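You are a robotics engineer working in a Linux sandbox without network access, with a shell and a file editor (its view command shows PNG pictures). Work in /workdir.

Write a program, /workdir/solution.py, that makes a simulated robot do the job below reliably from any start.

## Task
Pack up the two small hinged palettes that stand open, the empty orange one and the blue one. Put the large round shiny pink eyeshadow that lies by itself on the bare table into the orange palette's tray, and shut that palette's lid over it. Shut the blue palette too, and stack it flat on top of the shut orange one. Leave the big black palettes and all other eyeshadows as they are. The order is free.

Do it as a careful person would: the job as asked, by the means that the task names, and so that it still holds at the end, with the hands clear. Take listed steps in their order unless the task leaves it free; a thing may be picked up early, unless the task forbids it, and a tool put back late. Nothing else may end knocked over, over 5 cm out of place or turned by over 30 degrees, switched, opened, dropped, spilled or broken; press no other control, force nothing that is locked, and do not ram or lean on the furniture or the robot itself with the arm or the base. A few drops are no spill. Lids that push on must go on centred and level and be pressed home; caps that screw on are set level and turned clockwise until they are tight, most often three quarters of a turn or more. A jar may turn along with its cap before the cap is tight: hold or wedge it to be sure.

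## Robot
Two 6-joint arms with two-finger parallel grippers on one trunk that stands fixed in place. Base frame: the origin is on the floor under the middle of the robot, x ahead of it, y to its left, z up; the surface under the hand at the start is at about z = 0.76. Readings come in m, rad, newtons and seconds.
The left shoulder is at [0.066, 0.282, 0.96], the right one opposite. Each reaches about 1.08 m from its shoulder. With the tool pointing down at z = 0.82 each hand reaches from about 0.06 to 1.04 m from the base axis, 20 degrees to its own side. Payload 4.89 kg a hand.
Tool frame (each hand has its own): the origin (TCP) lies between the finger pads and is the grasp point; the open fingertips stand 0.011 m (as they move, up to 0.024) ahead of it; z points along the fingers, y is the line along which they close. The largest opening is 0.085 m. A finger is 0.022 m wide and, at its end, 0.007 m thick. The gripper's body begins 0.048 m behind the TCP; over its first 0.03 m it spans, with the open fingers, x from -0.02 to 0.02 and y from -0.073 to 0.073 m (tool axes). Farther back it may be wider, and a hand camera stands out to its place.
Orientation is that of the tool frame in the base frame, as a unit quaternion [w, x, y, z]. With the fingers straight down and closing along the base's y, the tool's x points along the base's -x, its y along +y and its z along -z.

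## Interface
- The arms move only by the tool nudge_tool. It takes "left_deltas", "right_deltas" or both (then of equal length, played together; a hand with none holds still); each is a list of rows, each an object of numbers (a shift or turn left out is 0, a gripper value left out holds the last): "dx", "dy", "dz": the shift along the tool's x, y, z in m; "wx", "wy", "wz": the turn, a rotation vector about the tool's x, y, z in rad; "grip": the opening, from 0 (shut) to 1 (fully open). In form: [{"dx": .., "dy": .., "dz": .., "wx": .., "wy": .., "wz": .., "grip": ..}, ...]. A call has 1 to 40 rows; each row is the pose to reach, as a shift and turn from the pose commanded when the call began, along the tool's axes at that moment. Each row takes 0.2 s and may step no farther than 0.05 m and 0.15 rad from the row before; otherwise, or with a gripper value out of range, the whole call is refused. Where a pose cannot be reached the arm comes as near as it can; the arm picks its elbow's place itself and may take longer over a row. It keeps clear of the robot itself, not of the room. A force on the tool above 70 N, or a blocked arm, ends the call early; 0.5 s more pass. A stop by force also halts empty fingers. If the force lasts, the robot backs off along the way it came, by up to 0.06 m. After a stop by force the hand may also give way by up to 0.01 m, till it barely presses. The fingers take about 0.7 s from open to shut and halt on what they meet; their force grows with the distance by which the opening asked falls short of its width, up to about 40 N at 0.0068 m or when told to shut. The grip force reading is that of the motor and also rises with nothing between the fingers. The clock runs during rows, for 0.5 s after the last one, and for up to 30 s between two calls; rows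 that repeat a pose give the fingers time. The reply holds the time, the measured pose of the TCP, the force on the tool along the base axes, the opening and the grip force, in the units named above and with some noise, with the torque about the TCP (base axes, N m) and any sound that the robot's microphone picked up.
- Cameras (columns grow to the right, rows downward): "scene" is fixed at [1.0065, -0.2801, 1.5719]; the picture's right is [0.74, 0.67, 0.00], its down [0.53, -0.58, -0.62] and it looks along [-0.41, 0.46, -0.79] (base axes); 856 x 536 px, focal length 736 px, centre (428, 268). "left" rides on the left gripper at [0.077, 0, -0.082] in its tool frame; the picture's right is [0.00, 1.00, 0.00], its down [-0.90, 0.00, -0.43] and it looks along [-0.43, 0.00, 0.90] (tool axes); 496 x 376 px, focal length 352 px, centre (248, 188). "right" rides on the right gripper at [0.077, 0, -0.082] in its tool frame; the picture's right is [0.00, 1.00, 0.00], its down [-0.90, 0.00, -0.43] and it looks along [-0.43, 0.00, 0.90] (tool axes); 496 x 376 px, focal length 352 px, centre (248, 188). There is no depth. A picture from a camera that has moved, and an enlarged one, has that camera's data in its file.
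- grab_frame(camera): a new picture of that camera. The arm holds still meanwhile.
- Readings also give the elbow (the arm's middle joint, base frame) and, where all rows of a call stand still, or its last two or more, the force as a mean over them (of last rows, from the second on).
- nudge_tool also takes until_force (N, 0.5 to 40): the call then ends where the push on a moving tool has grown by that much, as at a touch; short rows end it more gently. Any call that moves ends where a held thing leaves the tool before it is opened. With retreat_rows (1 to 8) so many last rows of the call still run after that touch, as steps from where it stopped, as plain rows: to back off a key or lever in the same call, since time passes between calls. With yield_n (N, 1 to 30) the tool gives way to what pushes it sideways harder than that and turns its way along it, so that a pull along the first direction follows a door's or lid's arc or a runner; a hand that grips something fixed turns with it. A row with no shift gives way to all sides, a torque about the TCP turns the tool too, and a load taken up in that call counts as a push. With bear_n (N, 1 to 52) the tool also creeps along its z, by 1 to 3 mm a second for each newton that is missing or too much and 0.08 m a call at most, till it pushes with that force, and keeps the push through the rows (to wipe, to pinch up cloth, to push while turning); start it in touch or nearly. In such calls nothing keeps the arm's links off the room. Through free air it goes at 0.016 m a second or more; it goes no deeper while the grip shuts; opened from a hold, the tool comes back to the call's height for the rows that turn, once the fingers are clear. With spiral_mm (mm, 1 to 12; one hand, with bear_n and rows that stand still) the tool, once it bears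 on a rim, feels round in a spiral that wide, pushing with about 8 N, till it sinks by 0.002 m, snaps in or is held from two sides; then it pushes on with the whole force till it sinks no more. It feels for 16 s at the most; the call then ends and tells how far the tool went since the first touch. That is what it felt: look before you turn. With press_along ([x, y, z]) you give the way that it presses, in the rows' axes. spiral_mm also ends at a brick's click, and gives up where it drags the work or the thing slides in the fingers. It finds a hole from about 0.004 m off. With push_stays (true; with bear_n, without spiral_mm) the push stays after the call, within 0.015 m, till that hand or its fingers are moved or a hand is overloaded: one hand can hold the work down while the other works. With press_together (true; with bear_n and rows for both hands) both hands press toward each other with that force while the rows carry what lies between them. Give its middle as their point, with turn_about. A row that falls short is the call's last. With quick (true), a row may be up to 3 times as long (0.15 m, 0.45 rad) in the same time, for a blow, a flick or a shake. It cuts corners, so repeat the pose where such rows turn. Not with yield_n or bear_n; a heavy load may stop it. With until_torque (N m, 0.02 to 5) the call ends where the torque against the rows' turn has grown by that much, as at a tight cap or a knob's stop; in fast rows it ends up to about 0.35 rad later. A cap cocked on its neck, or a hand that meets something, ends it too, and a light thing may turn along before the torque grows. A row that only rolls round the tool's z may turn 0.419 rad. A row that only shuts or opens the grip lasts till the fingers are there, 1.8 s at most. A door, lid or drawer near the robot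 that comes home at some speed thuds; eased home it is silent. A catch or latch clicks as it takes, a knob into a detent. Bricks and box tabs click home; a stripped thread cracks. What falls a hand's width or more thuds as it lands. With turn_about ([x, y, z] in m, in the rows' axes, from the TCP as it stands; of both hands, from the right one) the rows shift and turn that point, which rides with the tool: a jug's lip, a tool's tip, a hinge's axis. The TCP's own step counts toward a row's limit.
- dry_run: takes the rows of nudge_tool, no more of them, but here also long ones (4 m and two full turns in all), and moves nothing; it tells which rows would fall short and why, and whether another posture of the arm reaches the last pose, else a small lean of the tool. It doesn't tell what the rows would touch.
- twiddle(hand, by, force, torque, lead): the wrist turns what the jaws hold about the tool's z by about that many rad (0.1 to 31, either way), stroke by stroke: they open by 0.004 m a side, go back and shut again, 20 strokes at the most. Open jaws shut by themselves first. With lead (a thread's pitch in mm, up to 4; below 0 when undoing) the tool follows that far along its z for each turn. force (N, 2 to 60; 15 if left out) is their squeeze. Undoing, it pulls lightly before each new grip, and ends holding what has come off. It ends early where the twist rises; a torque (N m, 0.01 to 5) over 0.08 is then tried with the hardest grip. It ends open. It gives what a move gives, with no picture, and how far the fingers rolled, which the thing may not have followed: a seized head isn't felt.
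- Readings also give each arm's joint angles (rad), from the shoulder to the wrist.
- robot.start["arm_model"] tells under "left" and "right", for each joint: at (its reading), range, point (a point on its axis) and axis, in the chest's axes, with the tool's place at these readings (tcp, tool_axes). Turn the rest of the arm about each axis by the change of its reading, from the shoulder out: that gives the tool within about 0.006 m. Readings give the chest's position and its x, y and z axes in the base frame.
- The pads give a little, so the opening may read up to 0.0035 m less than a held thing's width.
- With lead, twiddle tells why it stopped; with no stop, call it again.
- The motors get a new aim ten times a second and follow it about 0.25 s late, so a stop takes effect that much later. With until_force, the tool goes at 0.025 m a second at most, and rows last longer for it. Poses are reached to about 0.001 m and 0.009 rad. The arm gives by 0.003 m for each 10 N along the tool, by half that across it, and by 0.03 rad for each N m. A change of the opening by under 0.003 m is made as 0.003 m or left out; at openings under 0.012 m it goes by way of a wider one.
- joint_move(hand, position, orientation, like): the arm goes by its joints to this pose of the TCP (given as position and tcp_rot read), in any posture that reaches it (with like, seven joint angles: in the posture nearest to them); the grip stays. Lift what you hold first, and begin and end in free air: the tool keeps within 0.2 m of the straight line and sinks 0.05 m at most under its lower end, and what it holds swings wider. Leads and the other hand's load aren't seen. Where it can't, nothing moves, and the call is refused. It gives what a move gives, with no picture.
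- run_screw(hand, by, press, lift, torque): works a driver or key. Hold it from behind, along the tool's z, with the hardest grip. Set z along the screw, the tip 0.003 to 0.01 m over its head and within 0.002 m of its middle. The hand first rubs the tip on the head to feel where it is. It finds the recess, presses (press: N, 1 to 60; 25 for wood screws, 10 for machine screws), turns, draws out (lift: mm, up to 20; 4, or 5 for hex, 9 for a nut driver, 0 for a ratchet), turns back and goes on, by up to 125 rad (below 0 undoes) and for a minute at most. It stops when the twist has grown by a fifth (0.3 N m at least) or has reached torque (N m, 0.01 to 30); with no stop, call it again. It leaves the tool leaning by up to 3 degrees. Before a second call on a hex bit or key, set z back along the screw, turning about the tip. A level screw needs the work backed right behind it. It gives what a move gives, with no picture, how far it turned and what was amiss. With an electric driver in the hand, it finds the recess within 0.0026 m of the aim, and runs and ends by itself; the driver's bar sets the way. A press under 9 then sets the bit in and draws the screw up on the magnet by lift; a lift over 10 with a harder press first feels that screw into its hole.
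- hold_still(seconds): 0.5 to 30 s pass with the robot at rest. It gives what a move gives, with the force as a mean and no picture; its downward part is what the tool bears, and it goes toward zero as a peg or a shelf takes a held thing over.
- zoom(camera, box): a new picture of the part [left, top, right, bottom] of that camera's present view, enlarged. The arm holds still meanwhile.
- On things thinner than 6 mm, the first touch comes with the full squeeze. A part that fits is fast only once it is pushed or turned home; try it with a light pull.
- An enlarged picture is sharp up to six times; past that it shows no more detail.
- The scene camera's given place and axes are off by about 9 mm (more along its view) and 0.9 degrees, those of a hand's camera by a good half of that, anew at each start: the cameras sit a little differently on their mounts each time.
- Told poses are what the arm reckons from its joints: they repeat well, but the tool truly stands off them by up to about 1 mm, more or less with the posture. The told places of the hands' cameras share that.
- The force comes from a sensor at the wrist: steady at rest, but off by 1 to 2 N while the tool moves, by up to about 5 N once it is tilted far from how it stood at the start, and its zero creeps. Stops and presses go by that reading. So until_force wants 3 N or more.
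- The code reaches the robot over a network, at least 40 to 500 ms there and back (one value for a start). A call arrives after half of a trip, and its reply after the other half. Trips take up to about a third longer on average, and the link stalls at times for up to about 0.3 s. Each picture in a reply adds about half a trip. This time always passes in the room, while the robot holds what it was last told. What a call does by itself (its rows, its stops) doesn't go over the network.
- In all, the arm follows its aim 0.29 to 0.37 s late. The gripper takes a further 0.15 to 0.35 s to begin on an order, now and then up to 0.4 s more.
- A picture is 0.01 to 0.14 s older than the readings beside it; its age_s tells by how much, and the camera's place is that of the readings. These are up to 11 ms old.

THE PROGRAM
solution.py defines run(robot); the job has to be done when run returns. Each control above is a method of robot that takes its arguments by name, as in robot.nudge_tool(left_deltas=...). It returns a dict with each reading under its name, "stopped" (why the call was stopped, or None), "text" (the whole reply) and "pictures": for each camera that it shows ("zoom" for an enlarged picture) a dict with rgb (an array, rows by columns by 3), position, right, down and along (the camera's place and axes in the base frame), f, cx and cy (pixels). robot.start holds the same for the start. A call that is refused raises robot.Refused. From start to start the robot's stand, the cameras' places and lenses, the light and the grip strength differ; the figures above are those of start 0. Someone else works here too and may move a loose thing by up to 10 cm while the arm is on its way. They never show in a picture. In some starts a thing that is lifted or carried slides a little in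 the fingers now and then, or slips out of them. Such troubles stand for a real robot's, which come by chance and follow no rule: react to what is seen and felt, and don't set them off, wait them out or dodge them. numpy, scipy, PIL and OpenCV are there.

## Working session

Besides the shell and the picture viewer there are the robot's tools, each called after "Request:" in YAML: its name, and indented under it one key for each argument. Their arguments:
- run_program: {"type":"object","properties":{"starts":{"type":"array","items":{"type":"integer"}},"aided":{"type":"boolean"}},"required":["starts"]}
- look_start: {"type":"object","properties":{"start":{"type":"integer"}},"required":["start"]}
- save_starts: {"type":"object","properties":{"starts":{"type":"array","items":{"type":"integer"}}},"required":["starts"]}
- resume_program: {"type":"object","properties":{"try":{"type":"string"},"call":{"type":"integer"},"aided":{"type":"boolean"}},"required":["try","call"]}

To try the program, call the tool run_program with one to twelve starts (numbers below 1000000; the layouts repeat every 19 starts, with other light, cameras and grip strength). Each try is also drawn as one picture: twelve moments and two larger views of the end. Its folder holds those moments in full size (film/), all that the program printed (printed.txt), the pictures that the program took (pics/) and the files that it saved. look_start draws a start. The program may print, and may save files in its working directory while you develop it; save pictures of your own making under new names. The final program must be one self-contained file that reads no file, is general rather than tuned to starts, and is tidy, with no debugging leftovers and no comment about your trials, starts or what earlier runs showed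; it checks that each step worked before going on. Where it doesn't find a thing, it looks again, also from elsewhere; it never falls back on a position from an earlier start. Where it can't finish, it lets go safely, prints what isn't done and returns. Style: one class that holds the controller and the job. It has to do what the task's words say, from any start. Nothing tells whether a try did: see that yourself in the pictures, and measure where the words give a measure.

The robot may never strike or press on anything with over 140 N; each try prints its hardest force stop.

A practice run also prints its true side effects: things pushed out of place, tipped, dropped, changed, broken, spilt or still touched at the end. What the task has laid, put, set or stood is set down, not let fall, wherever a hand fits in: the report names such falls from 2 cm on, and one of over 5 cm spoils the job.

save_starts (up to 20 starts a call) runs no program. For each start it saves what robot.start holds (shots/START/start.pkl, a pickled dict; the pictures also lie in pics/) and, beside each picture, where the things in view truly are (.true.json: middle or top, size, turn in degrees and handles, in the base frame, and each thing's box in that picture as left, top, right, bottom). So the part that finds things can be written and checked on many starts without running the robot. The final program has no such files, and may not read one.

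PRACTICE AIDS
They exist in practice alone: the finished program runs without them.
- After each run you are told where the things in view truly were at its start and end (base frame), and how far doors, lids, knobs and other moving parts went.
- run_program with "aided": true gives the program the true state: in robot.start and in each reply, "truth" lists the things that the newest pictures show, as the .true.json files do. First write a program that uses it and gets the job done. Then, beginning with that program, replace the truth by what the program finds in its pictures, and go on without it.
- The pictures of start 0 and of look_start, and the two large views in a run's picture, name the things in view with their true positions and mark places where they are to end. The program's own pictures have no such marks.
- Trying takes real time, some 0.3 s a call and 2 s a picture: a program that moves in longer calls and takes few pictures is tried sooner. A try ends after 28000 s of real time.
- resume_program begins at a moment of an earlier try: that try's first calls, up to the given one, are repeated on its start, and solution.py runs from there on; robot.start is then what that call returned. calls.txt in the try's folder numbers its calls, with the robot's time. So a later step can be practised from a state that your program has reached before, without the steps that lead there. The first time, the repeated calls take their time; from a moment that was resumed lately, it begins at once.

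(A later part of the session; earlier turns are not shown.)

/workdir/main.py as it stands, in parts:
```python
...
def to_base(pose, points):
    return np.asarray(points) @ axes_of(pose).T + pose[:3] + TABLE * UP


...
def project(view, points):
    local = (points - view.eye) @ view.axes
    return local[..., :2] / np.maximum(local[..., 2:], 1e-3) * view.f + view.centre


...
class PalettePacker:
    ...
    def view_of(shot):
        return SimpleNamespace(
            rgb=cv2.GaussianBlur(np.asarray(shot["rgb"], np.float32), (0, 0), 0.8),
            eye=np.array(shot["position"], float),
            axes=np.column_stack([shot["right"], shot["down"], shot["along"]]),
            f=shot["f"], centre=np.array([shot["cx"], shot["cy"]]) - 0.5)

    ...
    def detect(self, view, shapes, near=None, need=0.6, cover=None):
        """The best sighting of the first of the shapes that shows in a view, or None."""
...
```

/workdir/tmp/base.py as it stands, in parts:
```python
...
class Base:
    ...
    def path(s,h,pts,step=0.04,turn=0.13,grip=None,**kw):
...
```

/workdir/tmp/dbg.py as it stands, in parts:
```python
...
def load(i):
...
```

View /workdir/tmp/m108.png

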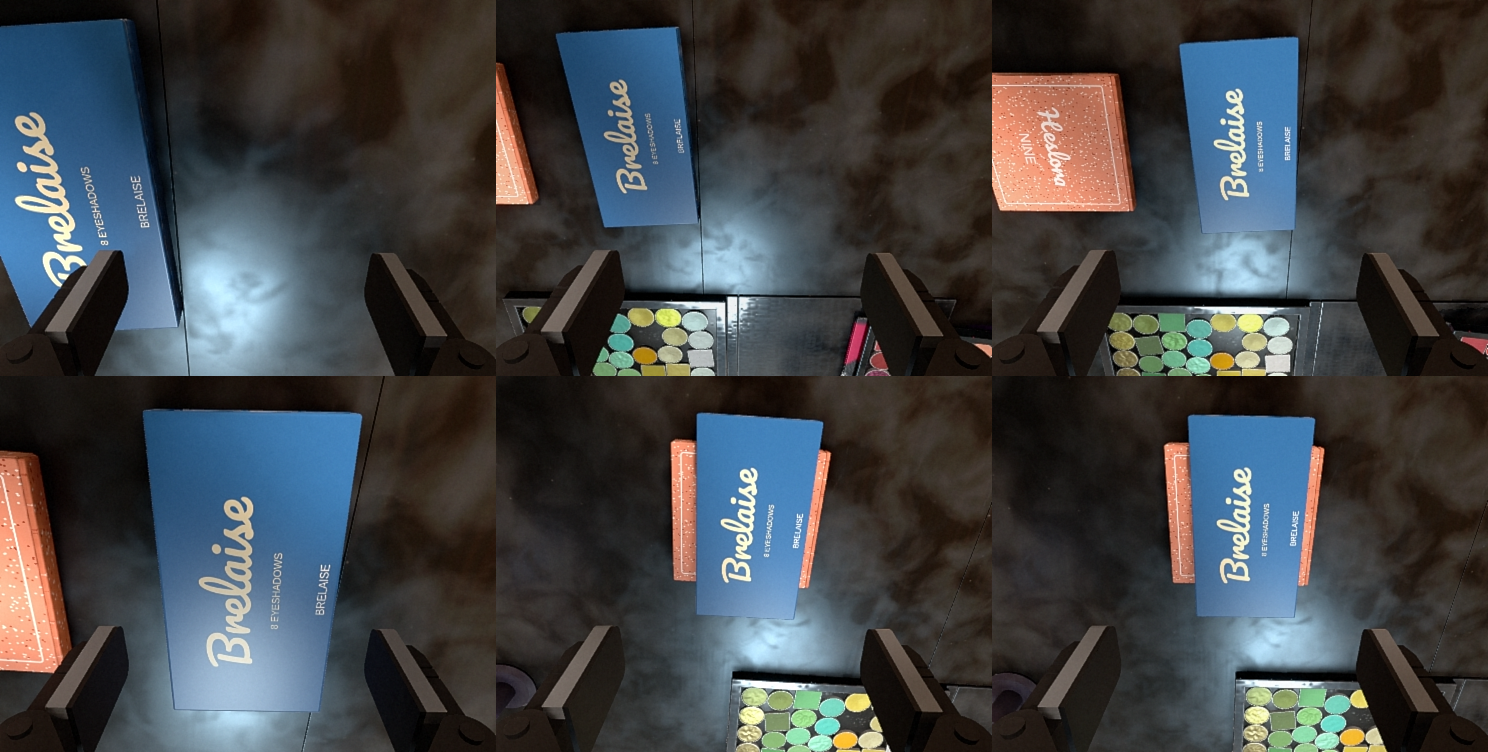

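```bash
cd /workdir; cat > solution.py <<'E'
def run(robot):
    print(robot.start["text"][:1500])
    print(robot.start["stopped"])
E
```

```text
(no output)
```

Request:
resume_program:
  try: "014_start108"
  call: 85

```text
start 108: the program ran to its end; ended at 192 s after 0 calls; force stops 0; side effects: palette ocean lid is still touched; picture: runs/015_start108/film.png
truly, at the start (base frame, m): round salmon metallic eyeshadow middle [0.608, -0.17, 0.762], turned -135.0 degrees; nine-pan palette top [0.7, -0.035, 0.764], turned -45.0 degrees; nine-pan palette lid middle [0.745, 0.01, 0.827], turned to 88.0 degrees (shut 0.0, open 180.0); ocean palette lid middle [0.897, 0.162, 0.809], turned to 100.1 degrees (shut 0.0, open 150.0); ocean palette middle [0.863, 0.127, 0.765], turned -135.0 degrees; nine-pan palette middle [0.7, -0.035, 0.765], turned -135.0 degrees; release button of the pan lifter middle [0.682, -0.329, 0.88], slid to -0.0 (shut 0.0, open 0.01); magnetic pan lifter middle [0.682, -0.329, 0.822], turned -135.0 degrees; lifter stand middle [0.682, -0.329, 0.782], turned -135.0 degrees; swatch tile middle [0.64, -0.399, 0.763], turned -135.0 degrees; shader brush middle [0.582, -0.443, 0.784], turned -45.0 degrees; blending brush middle [0.564, -0.462, 0.784], turned -45.0 degrees; brush rest middle [0.573, -0.452, 0.773], turned -135.0 degrees; face cloth middle [0.425, -0.321, 0.763], its own corners [[0.428, -0.173, 0.763], [0.279, -0.313, 0.763], [0.42, -0.462, 0.763], [0.568, -0.322, 0.764]], 100% lying open; round olive shimmer eyeshadow middle [0.85, -0.146, 0.766], turned -135.0 degrees; round khaki glitter eyeshadow middle [0.868, -0.165, 0.766], turned -135.0 degrees
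truly, at the end (base frame, m): nine-pan palette top [0.702, -0.034, 0.764], turned -44.0 degrees; nine-pan palette lid middle [0.702, -0.034, 0.773], turned to -0.0 degrees (shut 0.0, open 180.0); ocean palette lid middle [0.707, -0.031, 0.787], turned to -0.0 degrees (shut 0.0, open 150.0); ocean palette middle [0.707, -0.031, 0.779], turned -134.0 degrees; nine-pan palette middle [0.702, -0.034, 0.765], turned -134.0 degrees; nine-pan palette spine middle [0.741, 0.006, 0.768], turned to 90.0 degrees (shut 0.0, open 90.0); round olive satin eyeshadow middle [0.87, -0.13, 0.766], turned -135.0 degrees; square fern green matte eyeshadow middle [0.886, -0.108, 0.766], turned -135.0 degrees; round jade satin eyeshadow middle [0.912, -0.096, 0.766], turned -135.0 degrees; square moss matte eyeshadow middle [0.892, -0.151, 0.766], turned -126.0 degrees; round leaf green satin eyeshadow middle [0.906, -0.127, 0.766], turned -135.0 degrees; round mustard satin eyeshadow middle [0.923, -0.072, 0.766], turned -135.0 degrees; round jade satin eyeshadow middle [0.931, -0.115, 0.766], turned -135.0 degrees; round fern green satin eyeshadow middle [0.923, -0.147, 0.766], turned -135.0 degrees; round sea green shimmer eyeshadow middle [0.947, -0.136, 0.766], turned -135.0 degrees; round marigold matte eyeshadow middle [0.961, -0.112, 0.766], turned -135.0 degrees
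truly, parts that move: nine-pan palette lid turns from 0 (shut) to 180 (open) degrees: 88 at the start, -0 to 88.2 on the way, -0 at the end; ocean palette lid turns from 0 (shut) to 150 (open) degrees: 100.1 at the start, -0 to 100.1 on the way, -0 at the end; release button of the pan lifter slides from 0 (shut) to 10 (open) mm: -0 at the start, -0 to -0 on the way, -0 at the end; nine-pan palette spine turns from 0 (shut) to 90 (open) degrees: 46 at the start, 45.9 to 90 on the way, 90 at the end; crocodile grain palette lid turns from 0 (shut) to 180 (open) degrees: 180 at the start, 180 to 180 on the way, 180 at the end
t: 192.1
left_position: [0.7019, -0.0344, 0.8034]
left_tcp_rot: [0.003, 0.379, 0.926, 0.005]
left_contact_force: [-0.8, -0.7, 2.4]
left_moment: [0.03, -0.06, -0.03]
left_grip_width: 0.0732
left_gripper_force: 0.3
left_joint angles: [0.447, 0.883, 0.0, 1.178, 2.068, 1.58, -0.33]
left_elbow: [0.3529, 0.272, 1.23]
right_position: [0.3802, -0.5201, 1.1503]
right_tcp_rot: [0.0, 0.0, 1.0, 0.0]
right_contact_force: [-0.6, 0.2, -0.1]
right_moment: [-0.03, -0.08, -0.01]
right_grip_width: 0.0852
right_gripper_force: 0.1
right_joint angles: [-0.714, -0.442, 0.0, 1.89, 1.449, 1.571, -0.714]
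right_elbow: [-0.073, -0.2961, 1.344]
left joints allow a turn about the tool's z of: [2.618, -3.316]
chest position: [-0.0, 0.0001, 0.9599]
chest axes: [[1.0, 0.0, 0.0001], [0.0, 1.0, 0.0], [-0.0001, 0.0, 1.0]]
stopped in row 11 (left hand): the held thing left the tool; the commanded pose is now the measured one
stopped in row 11 (left hand): the held thing left the tool; the commanded pose is now the measured one
```

```bash
cd /workdir; cp main.py solution.py; cat runs/014_start103/printed.txt; ls runs/014_start103/pics | grep png | tr '\n' ' '
```

```text
The pink eyeshadow did not come all the way; looking again.
The eyeshadow may rest on the rim; brushing it off.
Done: both palettes are shut and stacked, with the eyeshadow inside.
000_left.png 000_right.png 000_scene.png 002_scene.png 005_left.png 007_left.png 010_left.png 012_left.png 015_left.png 017_left.png 020_left.png 021_scene.png 023_left.png 025_left.png 031_left.png 034_left.png 046_left.png 059_left.png 060_left.png 074_left.png 075_scene.png 077_left.png 080_left.png 094_left.png 097_left.png 099_left.png 104_left.png 106_left.png 118_left.png 119_left.png 
```

View /workdir/runs/014_start103/film.png

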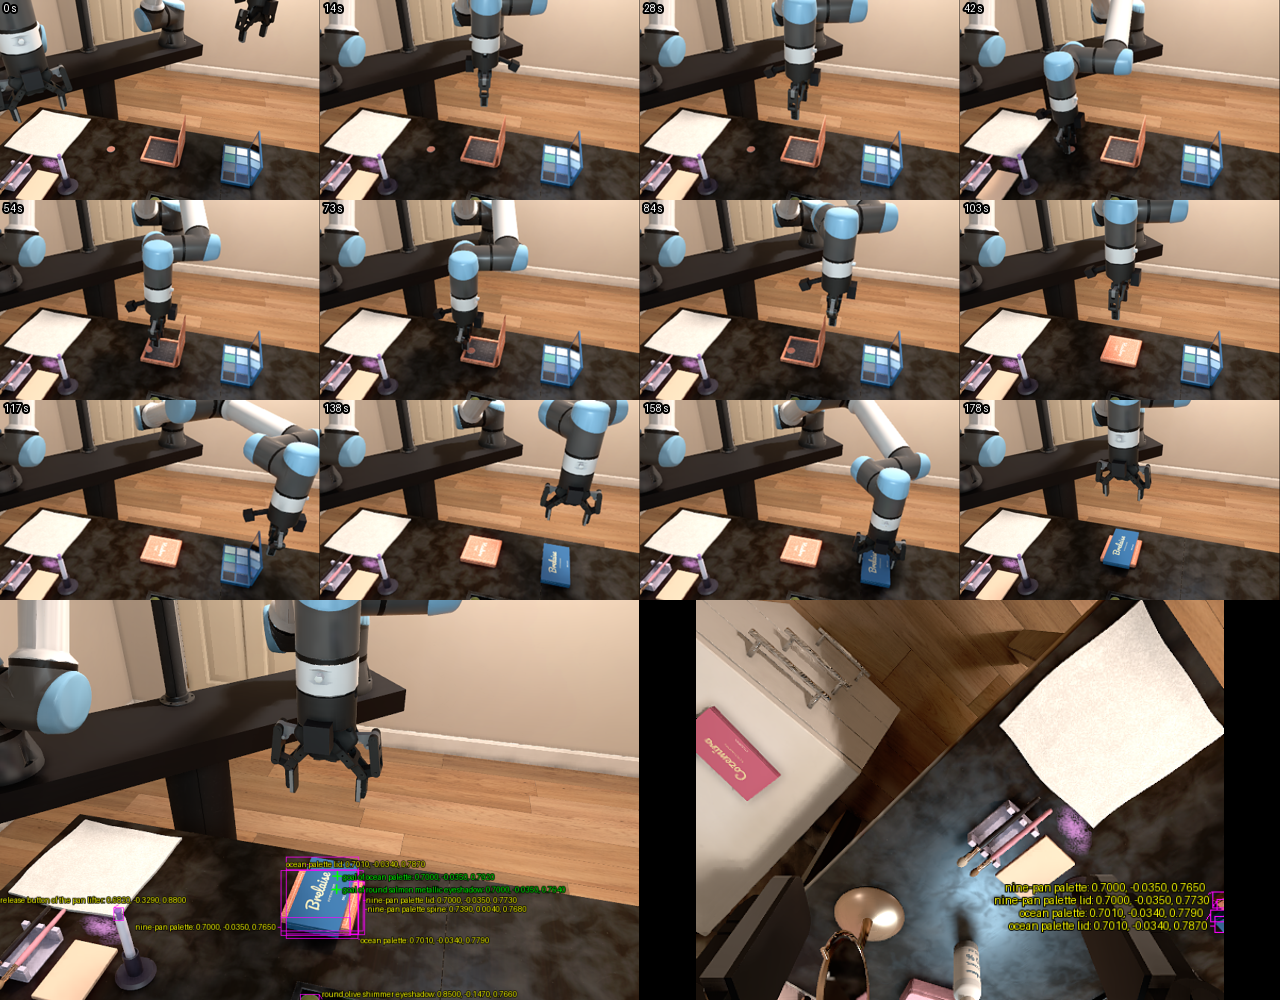

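```bash
cd /workdir; cat > tmp/lastopen.py <<'E'
"""montage of the last hand picture of the open orange tray before the lid is pushed, per run"""
import sys, glob, json, os
import numpy as np, cv2
from PIL import Image, ImageDraw
sys.path.insert(0,'/workdir')
import main as M
from types import SimpleNamespace
out=sys.argv[1]; runs=sys.argv[2:]
P=M.PalettePacker.__new__(M.PalettePacker); P.known={}
tiles=[]
for r in runs:
    best=None
    for f in sorted(glob.glob(r+'/pics/*_left.png')):
        d=json.load(open(f[:-4]+'.json'))
        if not (0.95<d['position'][2]<1.05): continue
        rgb=np.array(Image.open(f).convert('RGB'))
        w=rgb.astype(np.float32)@M.WARM
        c=w[120:230,190:310]
        ring=(w[60:300,120:380]>45).mean()
        if (c>45).mean()<0.45 and ring>0.08:
            v=P.view_of(dict(d,rgb=rgb))
            ray=v.axes[:,2]; p=v.eye+ray*(0.77-v.eye[2])/ray[2]
            s=P.detect(v,[M.ORANGE_OPEN],np.array([p[0],p[1],0,0,0,0.]))
            if s: best=(f,rgb,M.project(v,M.to_base(s.pose,np.zeros(3))))
    f,rgb,c=best
    im=Image.fromarray(rgb).crop((int(c[0]-115),int(c[1]-115),int(c[0]+115),int(c[1]+115)))
    ImageDraw.Draw(im).text((2,2),r.split('start')[-1]+' '+os.path.basename(f)[:3],fill=(255,255,0))
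    tiles.append(im)
cols=min(6,len(tiles)); W=Image.new('RGB',(230*cols,230*((len(tiles)+cols-1)//cols)))
for j,i in enumerate(tiles): W.paste(i,(230*(j%cols),230*(j//cols)))
W.save(out)
E
python3 tmp/lastopen.py tmp/lo.png runs/014_start10* runs/010_start2*
```

```text
Traceback (most recent call last):
  File "/workdir/tmp/lastopen.py", line 25, in <module>
    f,rgb,c=best
    ^^^^^^^
TypeError: cannot unpack non-iterable NoneType object
```

View /workdir/tmp/lo.png

```text
The path /workdir/tmp/lo.png does not exist. Please provide a valid path.
```

```bash
cd /workdir; sed -i 's/if not (0.95<d/if not (0.95<d/; s/if (c>45).mean()<0.45 and ring>0.08:/if ring>0.02:/' tmp/lastopen.py; time python3 tmp/lastopen.py tmp/lo.png runs/014_start10* runs/010_start2*
```

```text
real	0m57.496s
user	0m57.302s
sys	0m0.319s
```

View /workdir/tmp/lo.png

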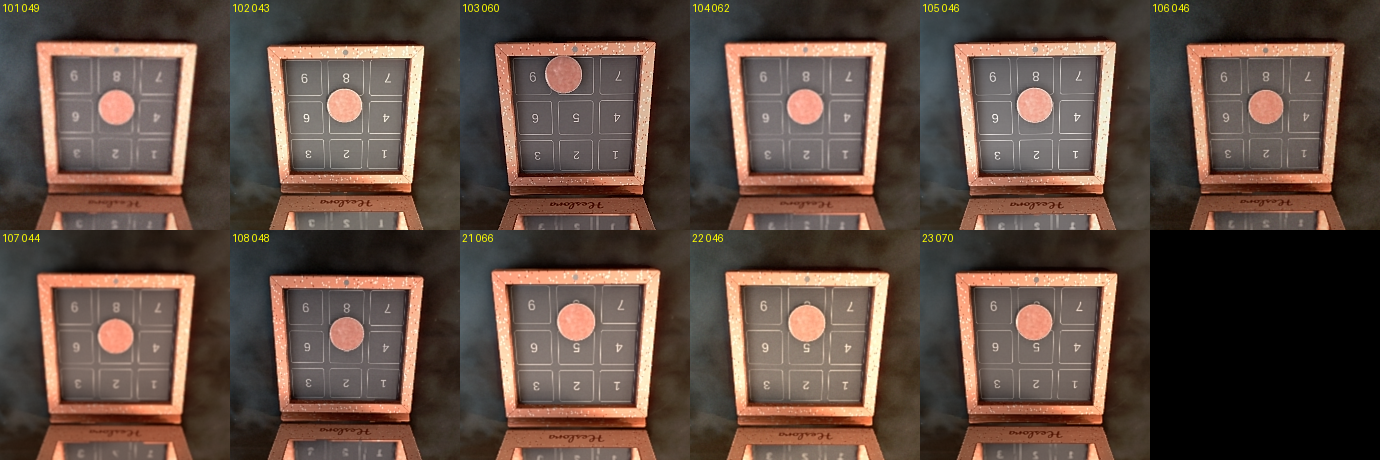

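Request:
run_program:
  starts: [109,110,111,112,113,114,115,116,117,118,119,120]

```text
start 109: the program ran to its end; ended at 171 s after 81 calls; force stops 0; side effects: none; picture: runs/016_start109/film.png
truly, at the start (base frame, m): round salmon metallic eyeshadow middle [0.608, -0.17, 0.762], turned -135.0 degrees; nine-pan palette top [0.7, -0.035, 0.764], turned -45.0 degrees; nine-pan palette lid middle [0.745, 0.009, 0.827], turned to 88.0 degrees (shut 0.0, open 180.0); ocean palette lid middle [0.897, 0.162, 0.809], turned to 100.1 degrees (shut 0.0, open 150.0); ocean palette middle [0.863, 0.127, 0.765], turned -135.0 degrees; nine-pan palette middle [0.7, -0.035, 0.765], turned -135.0 degrees; release button of the pan lifter middle [0.682, -0.329, 0.88], slid to -0.0 (shut 0.0, open 0.01); magnetic pan lifter middle [0.682, -0.329, 0.822], turned -135.0 degrees; face cloth middle [0.424, -0.321, 0.763], its own corners [[0.427, -0.173, 0.763], [0.279, -0.313, 0.763], [0.42, -0.462, 0.763], [0.568, -0.323, 0.764]], 100% lying open; lifter stand middle [0.682, -0.329, 0.782], turned -135.0 degrees; shader brush middle [0.582, -0.444, 0.784], turned -45.0 degrees; swatch tile middle [0.64, -0.4, 0.763], turned -135.0 degrees; blending brush middle [0.564, -0.462, 0.784], turned -45.0 degrees; brush rest middle [0.573, -0.453, 0.773], turned -135.0 degrees; nine-pan palette spine middle [0.742, 0.006, 0.766], turned to 46.0 degrees (shut 0.0, open 90.0)
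truly, at the end (base frame, m): nine-pan palette top [0.7, -0.035, 0.764], turned -45.0 degrees; nine-pan palette lid middle [0.7, -0.035, 0.773], turned to -0.0 degrees (shut 0.0, open 180.0); ocean palette lid middle [0.7, -0.033, 0.787], turned to -0.0 degrees (shut 0.0, open 150.0); ocean palette middle [0.7, -0.033, 0.779], turned -135.0 degrees; nine-pan palette middle [0.7, -0.035, 0.765], turned -135.0 degrees; nine-pan palette spine middle [0.739, 0.004, 0.768], turned to 90.0 degrees (shut 0.0, open 90.0); round olive shimmer eyeshadow middle [0.85, -0.147, 0.766], turned -135.0 degrees; round olive satin eyeshadow middle [0.87, -0.13, 0.766], turned -135.0 degrees; square fern green matte eyeshadow middle [0.886, -0.108, 0.766], turned -135.0 degrees; round khaki glitter eyeshadow middle [0.868, -0.166, 0.766], turned -135.0 degrees; round jade satin eyeshadow middle [0.912, -0.096, 0.766], turned -135.0 degrees; round mustard satin eyeshadow middle [0.923, -0.072, 0.766], turned -135.0 degrees; square moss matte eyeshadow middle [0.892, -0.151, 0.766], turned -126.0 degrees; round leaf green satin eyeshadow middle [0.906, -0.127, 0.766], turned -135.0 degrees; release button of the pan lifter middle [0.682, -0.329, 0.88], slid to -0.0 (shut 0.0, open 0.01); round olive metallic eyeshadow middle [0.887, -0.184, 0.766], turned -135.0 degrees
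truly, parts that move: nine-pan palette lid turns from 0 (shut) to 180 (open) degrees: 88 at the start, -0 to 88.5 on the way, -0 at the end; ocean palette lid turns from 0 (shut) to 150 (open) degrees: 100.1 at the start, -0 to 100.1 on the way, -0 at the end; release button of the pan lifter slides from 0 (shut) to 10 (open) mm: -0 at the start, -0 to -0 on the way, -0 at the end; nine-pan palette spine turns from 0 (shut) to 90 (open) degrees: 46 at the start, 45.8 to 90 on the way, 90 at the end
Done: both palettes are shut and stacked, with the eyeshadow inside.

start 110: the program ran to its end; ended at 146 s after 81 calls; force stops 0; side effects: none; picture: runs/016_start110/film.png
truly, at the start (base frame, m): round salmon metallic eyeshadow middle [0.608, -0.17, 0.762], turned -135.0 degrees; nine-pan palette top [0.7, -0.035, 0.764], turned -45.0 degrees; nine-pan palette lid middle [0.745, 0.009, 0.827], turned to 88.0 degrees (shut 0.0, open 180.0); ocean palette lid middle [0.897, 0.162, 0.809], turned to 100.1 degrees (shut 0.0, open 150.0); ocean palette middle [0.863, 0.127, 0.765], turned -135.0 degrees; nine-pan palette middle [0.7, -0.035, 0.765], turned -135.0 degrees; release button of the pan lifter middle [0.682, -0.329, 0.88], slid to -0.0 (shut 0.0, open 0.01); magnetic pan lifter middle [0.682, -0.329, 0.822], turned -135.0 degrees; lifter stand middle [0.682, -0.329, 0.782], turned -135.0 degrees; face cloth middle [0.424, -0.321, 0.763], its own corners [[0.427, -0.173, 0.763], [0.279, -0.313, 0.763], [0.42, -0.462, 0.763], [0.568, -0.323, 0.764]], 100% lying open; swatch tile middle [0.64, -0.4, 0.763], turned -135.0 degrees; shader brush middle [0.582, -0.444, 0.784], turned -45.0 degrees; brush rest middle [0.573,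 -0.453, 0.773], turned -135.0 degrees; blending brush middle [0.564, -0.462, 0.784], turned -45.0 degrees; nine-pan palette spine middle [0.742, 0.006, 0.766], turned to 46.0 degrees (shut 0.0, open 90.0); round olive shimmer eyeshadow middle [0.85, -0.147, 0.766], turned -135.0 degrees
truly, at the end (base frame, m): nine-pan palette top [0.7, -0.036, 0.764], turned -45.0 degrees; nine-pan palette lid middle [0.7, -0.036, 0.773], turned to -0.0 degrees (shut 0.0, open 180.0); ocean palette lid middle [0.702, -0.034, 0.787], turned to -0.0 degrees (shut 0.0, open 150.0); ocean palette middle [0.702, -0.034, 0.779], turned -135.0 degrees; nine-pan palette middle [0.7, -0.036, 0.765], turned -135.0 degrees; nine-pan palette spine middle [0.739, 0.004, 0.768], turned to 90.0 degrees (shut 0.0, open 90.0); round olive shimmer eyeshadow middle [0.85, -0.147, 0.766], turned -135.0 degrees; round olive satin eyeshadow middle [0.87, -0.13, 0.766], turned -135.0 degrees; square fern green matte eyeshadow middle [0.886, -0.108, 0.766], turned -135.0 degrees; round khaki glitter eyeshadow middle [0.868, -0.166, 0.766], turned -135.0 degrees; round jade satin eyeshadow middle [0.912, -0.096, 0.766], turned -135.0 degrees; round mustard satin eyeshadow middle [0.923, -0.072, 0.766], turned -135.0 degrees; square moss matte eyeshadow middle [0.892, -0.151, 0.766], turned -126.0 degrees; round leaf green satin eyeshadow middle [0.906, -0.127, 0.766], turned -135.0 degrees; release button of the pan lifter middle [0.682, -0.329, 0.88], slid to -0.0 (shut 0.0, open 0.01); round olive metallic eyeshadow middle [0.887, -0.184, 0.766], turned -135.0 degrees
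truly, parts that move: nine-pan palette lid turns from 0 (shut) to 180 (open) degrees: 88 at the start, -0 to 88.5 on the way, -0 at the end; ocean palette lid turns from 0 (shut) to 150 (open) degrees: 100.1 at the start, -0 to 100.1 on the way, -0 at the end; release button of the pan lifter slides from 0 (shut) to 10 (open) mm: -0 at the start, -0 to -0 on the way, -0 at the end; nine-pan palette spine turns from 0 (shut) to 90 (open) degrees: 46 at the start, 45.8 to 90 on the way, 90 at the end; crocodile grain palette lid turns from 0 (shut) to 180 (open) degrees: 180 at the start, 180 to 180 on the way, 180 at the end
Done: both palettes are shut and stacked, with the eyeshadow inside.

start 111: the program ran to its end; ended at 151 s after 81 calls; force stops 0; side effects: none; picture: runs/016_start111/film.png
truly, at the start (base frame, m): round salmon metallic eyeshadow middle [0.608, -0.17, 0.762], turned -135.0 degrees; nine-pan palette top [0.7, -0.035, 0.764], turned -45.0 degrees; nine-pan palette lid middle [0.745, 0.009, 0.827], turned to 88.0 degrees (shut 0.0, open 180.0); ocean palette lid middle [0.897, 0.162, 0.809], turned to 100.1 degrees (shut 0.0, open 150.0); ocean palette middle [0.863, 0.127, 0.765], turned -135.0 degrees; nine-pan palette middle [0.7, -0.035, 0.765], turned -135.0 degrees; release button of the pan lifter middle [0.682, -0.329, 0.88], slid to -0.0 (shut 0.0, open 0.01); magnetic pan lifter middle [0.682, -0.329, 0.822], turned -135.0 degrees; face cloth middle [0.424, -0.321, 0.763], its own corners [[0.427, -0.173, 0.763], [0.279, -0.313, 0.763], [0.42, -0.462, 0.763], [0.568, -0.323, 0.764]], 100% lying open; lifter stand middle [0.682, -0.329, 0.782], turned -135.0 degrees; shader brush middle [0.582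, -0.444, 0.784], turned -45.0 degrees; swatch tile middle [0.64, -0.4, 0.763], turned -135.0 degrees; blending brush middle [0.564, -0.462, 0.784], turned -45.0 degrees; nine-pan palette spine middle [0.742, 0.006, 0.766], turned to 46.0 degrees (shut 0.0, open 90.0); brush rest middle [0.573, -0.453, 0.773], turned -135.0 degrees
truly, at the end (base frame, m): nine-pan palette top [0.7, -0.035, 0.764], turned -45.0 degrees; nine-pan palette lid middle [0.7, -0.035, 0.773], turned to -0.0 degrees (shut 0.0, open 180.0); ocean palette lid middle [0.702, -0.033, 0.787], turned to -0.0 degrees (shut 0.0, open 150.0); ocean palette middle [0.702, -0.033, 0.779], turned -135.0 degrees; nine-pan palette middle [0.7, -0.035, 0.765], turned -135.0 degrees; nine-pan palette spine middle [0.739, 0.004, 0.768], turned to 90.0 degrees (shut 0.0, open 90.0); round olive shimmer eyeshadow middle [0.85, -0.147, 0.766], turned -135.0 degrees; round olive satin eyeshadow middle [0.87, -0.13, 0.766], turned -135.0 degrees; square fern green matte eyeshadow middle [0.886, -0.108, 0.766], turned -135.0 degrees; round khaki glitter eyeshadow middle [0.868, -0.166, 0.766], turned -135.0 degrees; round jade satin eyeshadow middle [0.912, -0.096, 0.766], turned -135.0 degrees; round mustard satin eyeshadow middle [0.923, -0.072, 0.766], turned -135.0 degrees; square moss matte eyeshadow middle [0.892, -0.151, 0.766], turned -126.0 degrees; round leaf green satin eyeshadow middle [0.906, -0.127, 0.766], turned -135.0 degrees; release button of the pan lifter middle [0.682, -0.329, 0.88], slid to -0.0 (shut 0.0, open 0.01); round olive metallic eyeshadow middle [0.887, -0.184, 0.766], turned -135.0 degrees
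truly, parts that move: nine-pan palette lid turns from 0 (shut) to 180 (open) degrees: 88 at the start, -0 to 88.1 on the way, -0 at the end; ocean palette lid turns from 0 (shut) to 150 (open) degrees: 100.1 at the start, -0 to 100.1 on the way, -0 at the end; release button of the pan lifter slides from 0 (shut) to 10 (open) mm: -0 at the start, -0 to -0 on the way, -0 at the end; nine-pan palette spine turns from 0 (shut) to 90 (open) degrees: 46 at the start, 45.9 to 90 on the way, 90 at the end
Done: both palettes are shut and stacked, with the eyeshadow inside.

start 112: the program ran to its end; ended at 198 s after 94 calls; force stops 0; side effects: none; picture: runs/016_start112/film.png
truly, at the start (base frame, m): round salmon metallic eyeshadow middle [0.608, -0.17, 0.762], turned -135.0 degrees; nine-pan palette top [0.7, -0.035, 0.764], turned -45.0 degrees; nine-pan palette lid middle [0.745, 0.009, 0.827], turned to 88.0 degrees (shut 0.0, open 180.0); ocean palette lid middle [0.897, 0.162, 0.809], turned to 100.1 degrees (shut 0.0, open 150.0); ocean palette middle [0.863, 0.127, 0.765], turned -135.0 degrees; nine-pan palette middle [0.7, -0.035, 0.765], turned -135.0 degrees; release button of the pan lifter middle [0.682, -0.329, 0.88], slid to -0.0 (shut 0.0, open 0.01); magnetic pan lifter middle [0.682, -0.329, 0.822], turned -135.0 degrees; lifter stand middle [0.682, -0.329, 0.782], turned -135.0 degrees; shader brush middle [0.582, -0.444, 0.784], turned -45.0 degrees; swatch tile middle [0.64, -0.4, 0.763], turned -135.0 degrees; blending brush middle [0.564, -0.462, 0.784], turned -45.0 degrees; brush rest middle [0.573, -0.453, 0.773], turned -135.0 degrees; alcohol mister middle [0.806, -0.502, 0.817], turned -135.0 degrees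; face cloth middle [0.424, -0.321, 0.763], its own corners [[0.427, -0.173, 0.763], [0.279, -0.313, 0.763], [0.42, -0.462, 0.763], [0.568, -0.323, 0.764]], 100% lying open; round olive shimmer eyeshadow middle [0.85, -0.147, 0.766], turned -135.0 degrees
truly, at the end (base frame, m): nine-pan palette top [0.7, -0.035, 0.764], turned -45.0 degrees; nine-pan palette lid middle [0.7, -0.035, 0.773], turned to -0.0 degrees (shut 0.0, open 180.0); ocean palette lid middle [0.701, -0.033, 0.787], turned to -0.0 degrees (shut 0.0, open 150.0); ocean palette middle [0.701, -0.033, 0.779], turned -136.0 degrees; nine-pan palette middle [0.7, -0.035, 0.765], turned -135.0 degrees; nine-pan palette spine middle [0.739, 0.004, 0.768], turned to 90.0 degrees (shut 0.0, open 90.0); round olive shimmer eyeshadow middle [0.85, -0.147, 0.766], turned -135.0 degrees; round olive satin eyeshadow middle [0.87, -0.13, 0.766], turned -135.0 degrees; square fern green matte eyeshadow middle [0.886, -0.108, 0.766], turned -135.0 degrees; round khaki glitter eyeshadow middle [0.868, -0.166, 0.766], turned -135.0 degrees; round jade satin eyeshadow middle [0.912, -0.096, 0.766], turned -135.0 degrees; round mustard satin eyeshadow middle [0.923, -0.072, 0.766], turned -135.0 degrees; square moss matte eyeshadow middle [0.892, -0.151, 0.766], turned -126.0 degrees; round leaf green satin eyeshadow middle [0.906, -0.127, 0.766], turned -135.0 degrees; release button of the pan lifter middle [0.682, -0.329, 0.88], slid to -0.0 (shut 0.0, open 0.01); round olive metallic eyeshadow middle [0.887, -0.184, 0.766], turned -135.0 degrees
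truly, parts that move: nine-pan palette lid turns from 0 (shut) to 180 (open) degrees: 88 at the start, -0 to 88.1 on the way, -0 at the end; ocean palette lid turns from 0 (shut) to 150 (open) degrees: 100.1 at the start, -0 to 100.1 on the way, -0 at the end; release button of the pan lifter slides from 0 (shut) to 10 (open) mm: -0 at the start, -0 to -0 on the way, -0 at the end; nine-pan palette spine turns from 0 (shut) to 90 (open) degrees: 46 at the start, 45.9 to 90 on the way, 90 at the end
Done: both palettes are shut and stacked, with the eyeshadow inside.

start 113: the program ran to its end; ended at 205 s after 98 calls; force stops 0; side effects: none; picture: runs/016_start113/film.png
truly, at the start (base frame, m): round salmon metallic eyeshadow middle [0.608, -0.17, 0.762], turned -135.0 degrees; nine-pan palette top [0.7, -0.035, 0.764], turned -45.0 degrees; nine-pan palette lid middle [0.745, 0.009, 0.827], turned to 88.0 degrees (shut 0.0, open 180.0); ocean palette lid middle [0.897, 0.162, 0.809], turned to 100.1 degrees (shut 0.0, open 150.0); ocean palette middle [0.863, 0.127, 0.765], turned -135.0 degrees; nine-pan palette middle [0.7, -0.035, 0.765], turned -135.0 degrees; release button of the pan lifter middle [0.682, -0.329, 0.88], slid to -0.0 (shut 0.0, open 0.01); magnetic pan lifter middle [0.682, -0.329, 0.822], turned -135.0 degrees; face cloth middle [0.424, -0.321, 0.763], its own corners [[0.427, -0.173, 0.763], [0.279, -0.313, 0.763], [0.42, -0.462, 0.763], [0.568, -0.323, 0.764]], 100% lying open; lifter stand middle [0.682, -0.329, 0.782], turned -135.0 degrees; nine-pan palette spine middle [0.742, 0.006, 0.766], turned to 46.0 degrees (shut 0.0, open 90.0); shader brush middle [0.582, -0.444, 0.784], turned -45.0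 degrees; swatch tile middle [0.64, -0.4, 0.763], turned -135.0 degrees; blending brush middle [0.564, -0.462, 0.784], turned -45.0 degrees; brush rest middle [0.573, -0.453, 0.773], turned -135.0 degrees
truly, at the end (base frame, m): nine-pan palette top [0.7, -0.035, 0.764], turned -45.0 degrees; nine-pan palette lid middle [0.7, -0.035, 0.773], turned to -0.0 degrees (shut 0.0, open 180.0); ocean palette lid middle [0.701, -0.035, 0.787], turned to -0.0 degrees (shut 0.0, open 150.0); ocean palette middle [0.701, -0.035, 0.779], turned -135.0 degrees; nine-pan palette middle [0.7, -0.035, 0.765], turned -135.0 degrees; nine-pan palette spine middle [0.739, 0.004, 0.768], turned to 90.0 degrees (shut 0.0, open 90.0); round olive shimmer eyeshadow middle [0.85, -0.147, 0.766], turned -135.0 degrees; round olive satin eyeshadow middle [0.87, -0.13, 0.766], turned -135.0 degrees; square fern green matte eyeshadow middle [0.886, -0.108, 0.766], turned -135.0 degrees; round khaki glitter eyeshadow middle [0.868, -0.166, 0.766], turned -135.0 degrees; round jade satin eyeshadow middle [0.912, -0.096, 0.766], turned -135.0 degrees; square moss matte eyeshadow middle [0.892, -0.151, 0.766], turned -126.0 degrees; round mustard satin eyeshadow middle [0.923, -0.072, 0.766], turned -135.0 degrees; round leaf green satin eyeshadow middle [0.906, -0.127, 0.766], turned -135.0 degrees; release button of the pan lifter middle [0.682, -0.329, 0.88], slid to -0.0 (shut 0.0, open 0.01); round olive metallic eyeshadow middle [0.887, -0.184, 0.766], turned -135.0 degrees
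truly, parts that move: nine-pan palette lid turns from 0 (shut) to 180 (open) degrees: 88 at the start, -0 to 88.6 on the way, -0 at the end; ocean palette lid turns from 0 (shut) to 150 (open) degrees: 100.1 at the start, -0 to 100.1 on the way, -0 at the end; release button of the pan lifter slides from 0 (shut) to 10 (open) mm: -0 at the start, -0 to -0 on the way, -0 at the end; nine-pan palette spine turns from 0 (shut) to 90 (open) degrees: 46 at the start, 45.7 to 90 on the way, 90 at the end
The blue palette did not come all the way; looking again.
Done: both palettes are shut and stacked, with the eyeshadow inside.

start 114: the program ran to its end; ended at 194 s after 96 calls; force stops 0; side effects: none; picture: runs/016_start114/film.png
truly, at the start (base frame, m): round salmon metallic eyeshadow middle [0.643, -0.134, 0.762], turned -135.0 degrees; nine-pan palette top [0.735, 0.0, 0.764], turned -45.0 degrees; nine-pan palette lid middle [0.78, 0.045, 0.827], turned to 88.0 degrees (shut 0.0, open 180.0); ocean palette lid middle [0.933, 0.197, 0.809], turned to 100.1 degrees (shut 0.0, open 150.0); ocean palette middle [0.898, 0.163, 0.765], turned -135.0 degrees; nine-pan palette middle [0.735, 0.0, 0.765], turned -135.0 degrees; release button of the pan lifter middle [0.718, -0.293, 0.88], slid to -0.0 (shut 0.0, open 0.01); face cloth middle [0.46, -0.286, 0.763], its own corners [[0.463, -0.137, 0.763], [0.315, -0.277, 0.763], [0.455, -0.427, 0.763], [0.603, -0.287, 0.764]], 100% lying open; magnetic pan lifter middle [0.718, -0.293, 0.822], turned -135.0 degrees; shader brush middle [0.618, -0.408, 0.784], turned -45.0 degrees; blending brush middle [0.6, -0.426, 0.784], turned -45.0 degrees; brush rest middle [0.608, -0.417,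 0.773], turned -135.0 degrees; lifter stand middle [0.718, -0.293, 0.782], turned -135.0 degrees; nine-pan palette spine middle [0.777, 0.042, 0.766], turned to 46.0 degrees (shut 0.0, open 90.0); swatch tile middle [0.675, -0.364, 0.763], turned -135.0 degrees
truly, at the end (base frame, m): nine-pan palette top [0.735, 0.0, 0.764], turned -45.0 degrees; nine-pan palette lid middle [0.735, 0.0, 0.773], turned to -0.0 degrees (shut 0.0, open 180.0); ocean palette lid middle [0.738, 0.001, 0.787], turned to -0.0 degrees (shut 0.0, open 150.0); ocean palette middle [0.738, 0.001, 0.779], turned -135.0 degrees; nine-pan palette middle [0.735, 0.0, 0.765], turned -135.0 degrees; nine-pan palette spine middle [0.774, 0.039, 0.768], turned to 90.0 degrees (shut 0.0, open 90.0); round olive shimmer eyeshadow middle [0.885, -0.111, 0.766], turned -135.0 degrees; round olive satin eyeshadow middle [0.906, -0.094, 0.766], turned -135.0 degrees; square fern green matte eyeshadow middle [0.922, -0.073, 0.766], turned -135.0 degrees; round khaki glitter eyeshadow middle [0.903, -0.13, 0.766], turned -135.0 degrees; round jade satin eyeshadow middle [0.947, -0.061, 0.766], turned -135.0 degrees; round mustard satin eyeshadow middle [0.958, -0.036, 0.766], turned -135.0 degrees; square moss matte eyeshadow middle [0.927, -0.115, 0.766], turned -126.0 degrees; round leaf green satin eyeshadow middle [0.941, -0.092, 0.766], turned -135.0 degrees; release button of the pan lifter middle [0.718, -0.293, 0.88], slid to -0.0 (shut 0.0, open 0.01); round olive metallic eyeshadow middle [0.922, -0.149, 0.766], turned -135.0 degrees
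truly, parts that move: nine-pan palette lid turns from 0 (shut) to 180 (open) degrees: 88 at the start, -0 to 88.2 on the way, -0 at the end; ocean palette lid turns from 0 (shut) to 150 (open) degrees: 100.1 at the start, -0 to 100.1 on the way, -0 at the end; release button of the pan lifter slides from 0 (shut) to 10 (open) mm: -0 at the start, -0 to -0 on the way, -0 at the end; nine-pan palette spine turns from 0 (shut) to 90 (open) degrees: 46 at the start, 45.9 to 90 on the way, 90 at the end
The pink eyeshadow is not where it was; looking again.
Done: both palettes are shut and stacked, with the eyeshadow inside.

start 115: the program ran to its end; ended at 155 s after 81 calls; force stops 0; side effects: none; picture: runs/016_start115/film.png
truly, at the start (base frame, m): round salmon metallic eyeshadow middle [0.573, -0.134, 0.762], turned -135.0 degrees; nine-pan palette top [0.665, 0.0, 0.764], turned -45.0 degrees; nine-pan palette lid middle [0.709, 0.045, 0.827], turned to 88.0 degrees (shut 0.0, open 180.0); ocean palette lid middle [0.862, 0.197, 0.809], turned to 100.1 degrees (shut 0.0, open 150.0); ocean palette middle [0.827, 0.163, 0.765], turned -135.0 degrees; nine-pan palette middle [0.665, 0.0, 0.765], turned -135.0 degrees; release button of the pan lifter middle [0.647, -0.293, 0.88], slid to -0.0 (shut 0.0, open 0.01); magnetic pan lifter middle [0.647, -0.293, 0.822], turned -135.0 degrees; nine-pan palette spine middle [0.706, 0.042, 0.766], turned to 46.0 degrees (shut 0.0, open 90.0); lifter stand middle [0.647, -0.293, 0.782], turned -135.0 degrees; face cloth middle [0.389, -0.286, 0.763], its own corners [[0.392, -0.137, 0.763], [0.244, -0.277, 0.763], [0.384, -0.427, 0.763], [0.532, -0.287, 0.764]], 100% lying open; swatch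 tile middle [0.605, -0.364, 0.763], turned -135.0 degrees; shader brush middle [0.547, -0.408, 0.784], turned -45.0 degrees; blending brush middle [0.529, -0.426, 0.784], turned -45.0 degrees; brush rest middle [0.537, -0.417, 0.773], turned -135.0 degrees; button of the alcohol mister middle [0.771, -0.467, 0.883], slid to -0.0 (shut 0.0, open 0.006)
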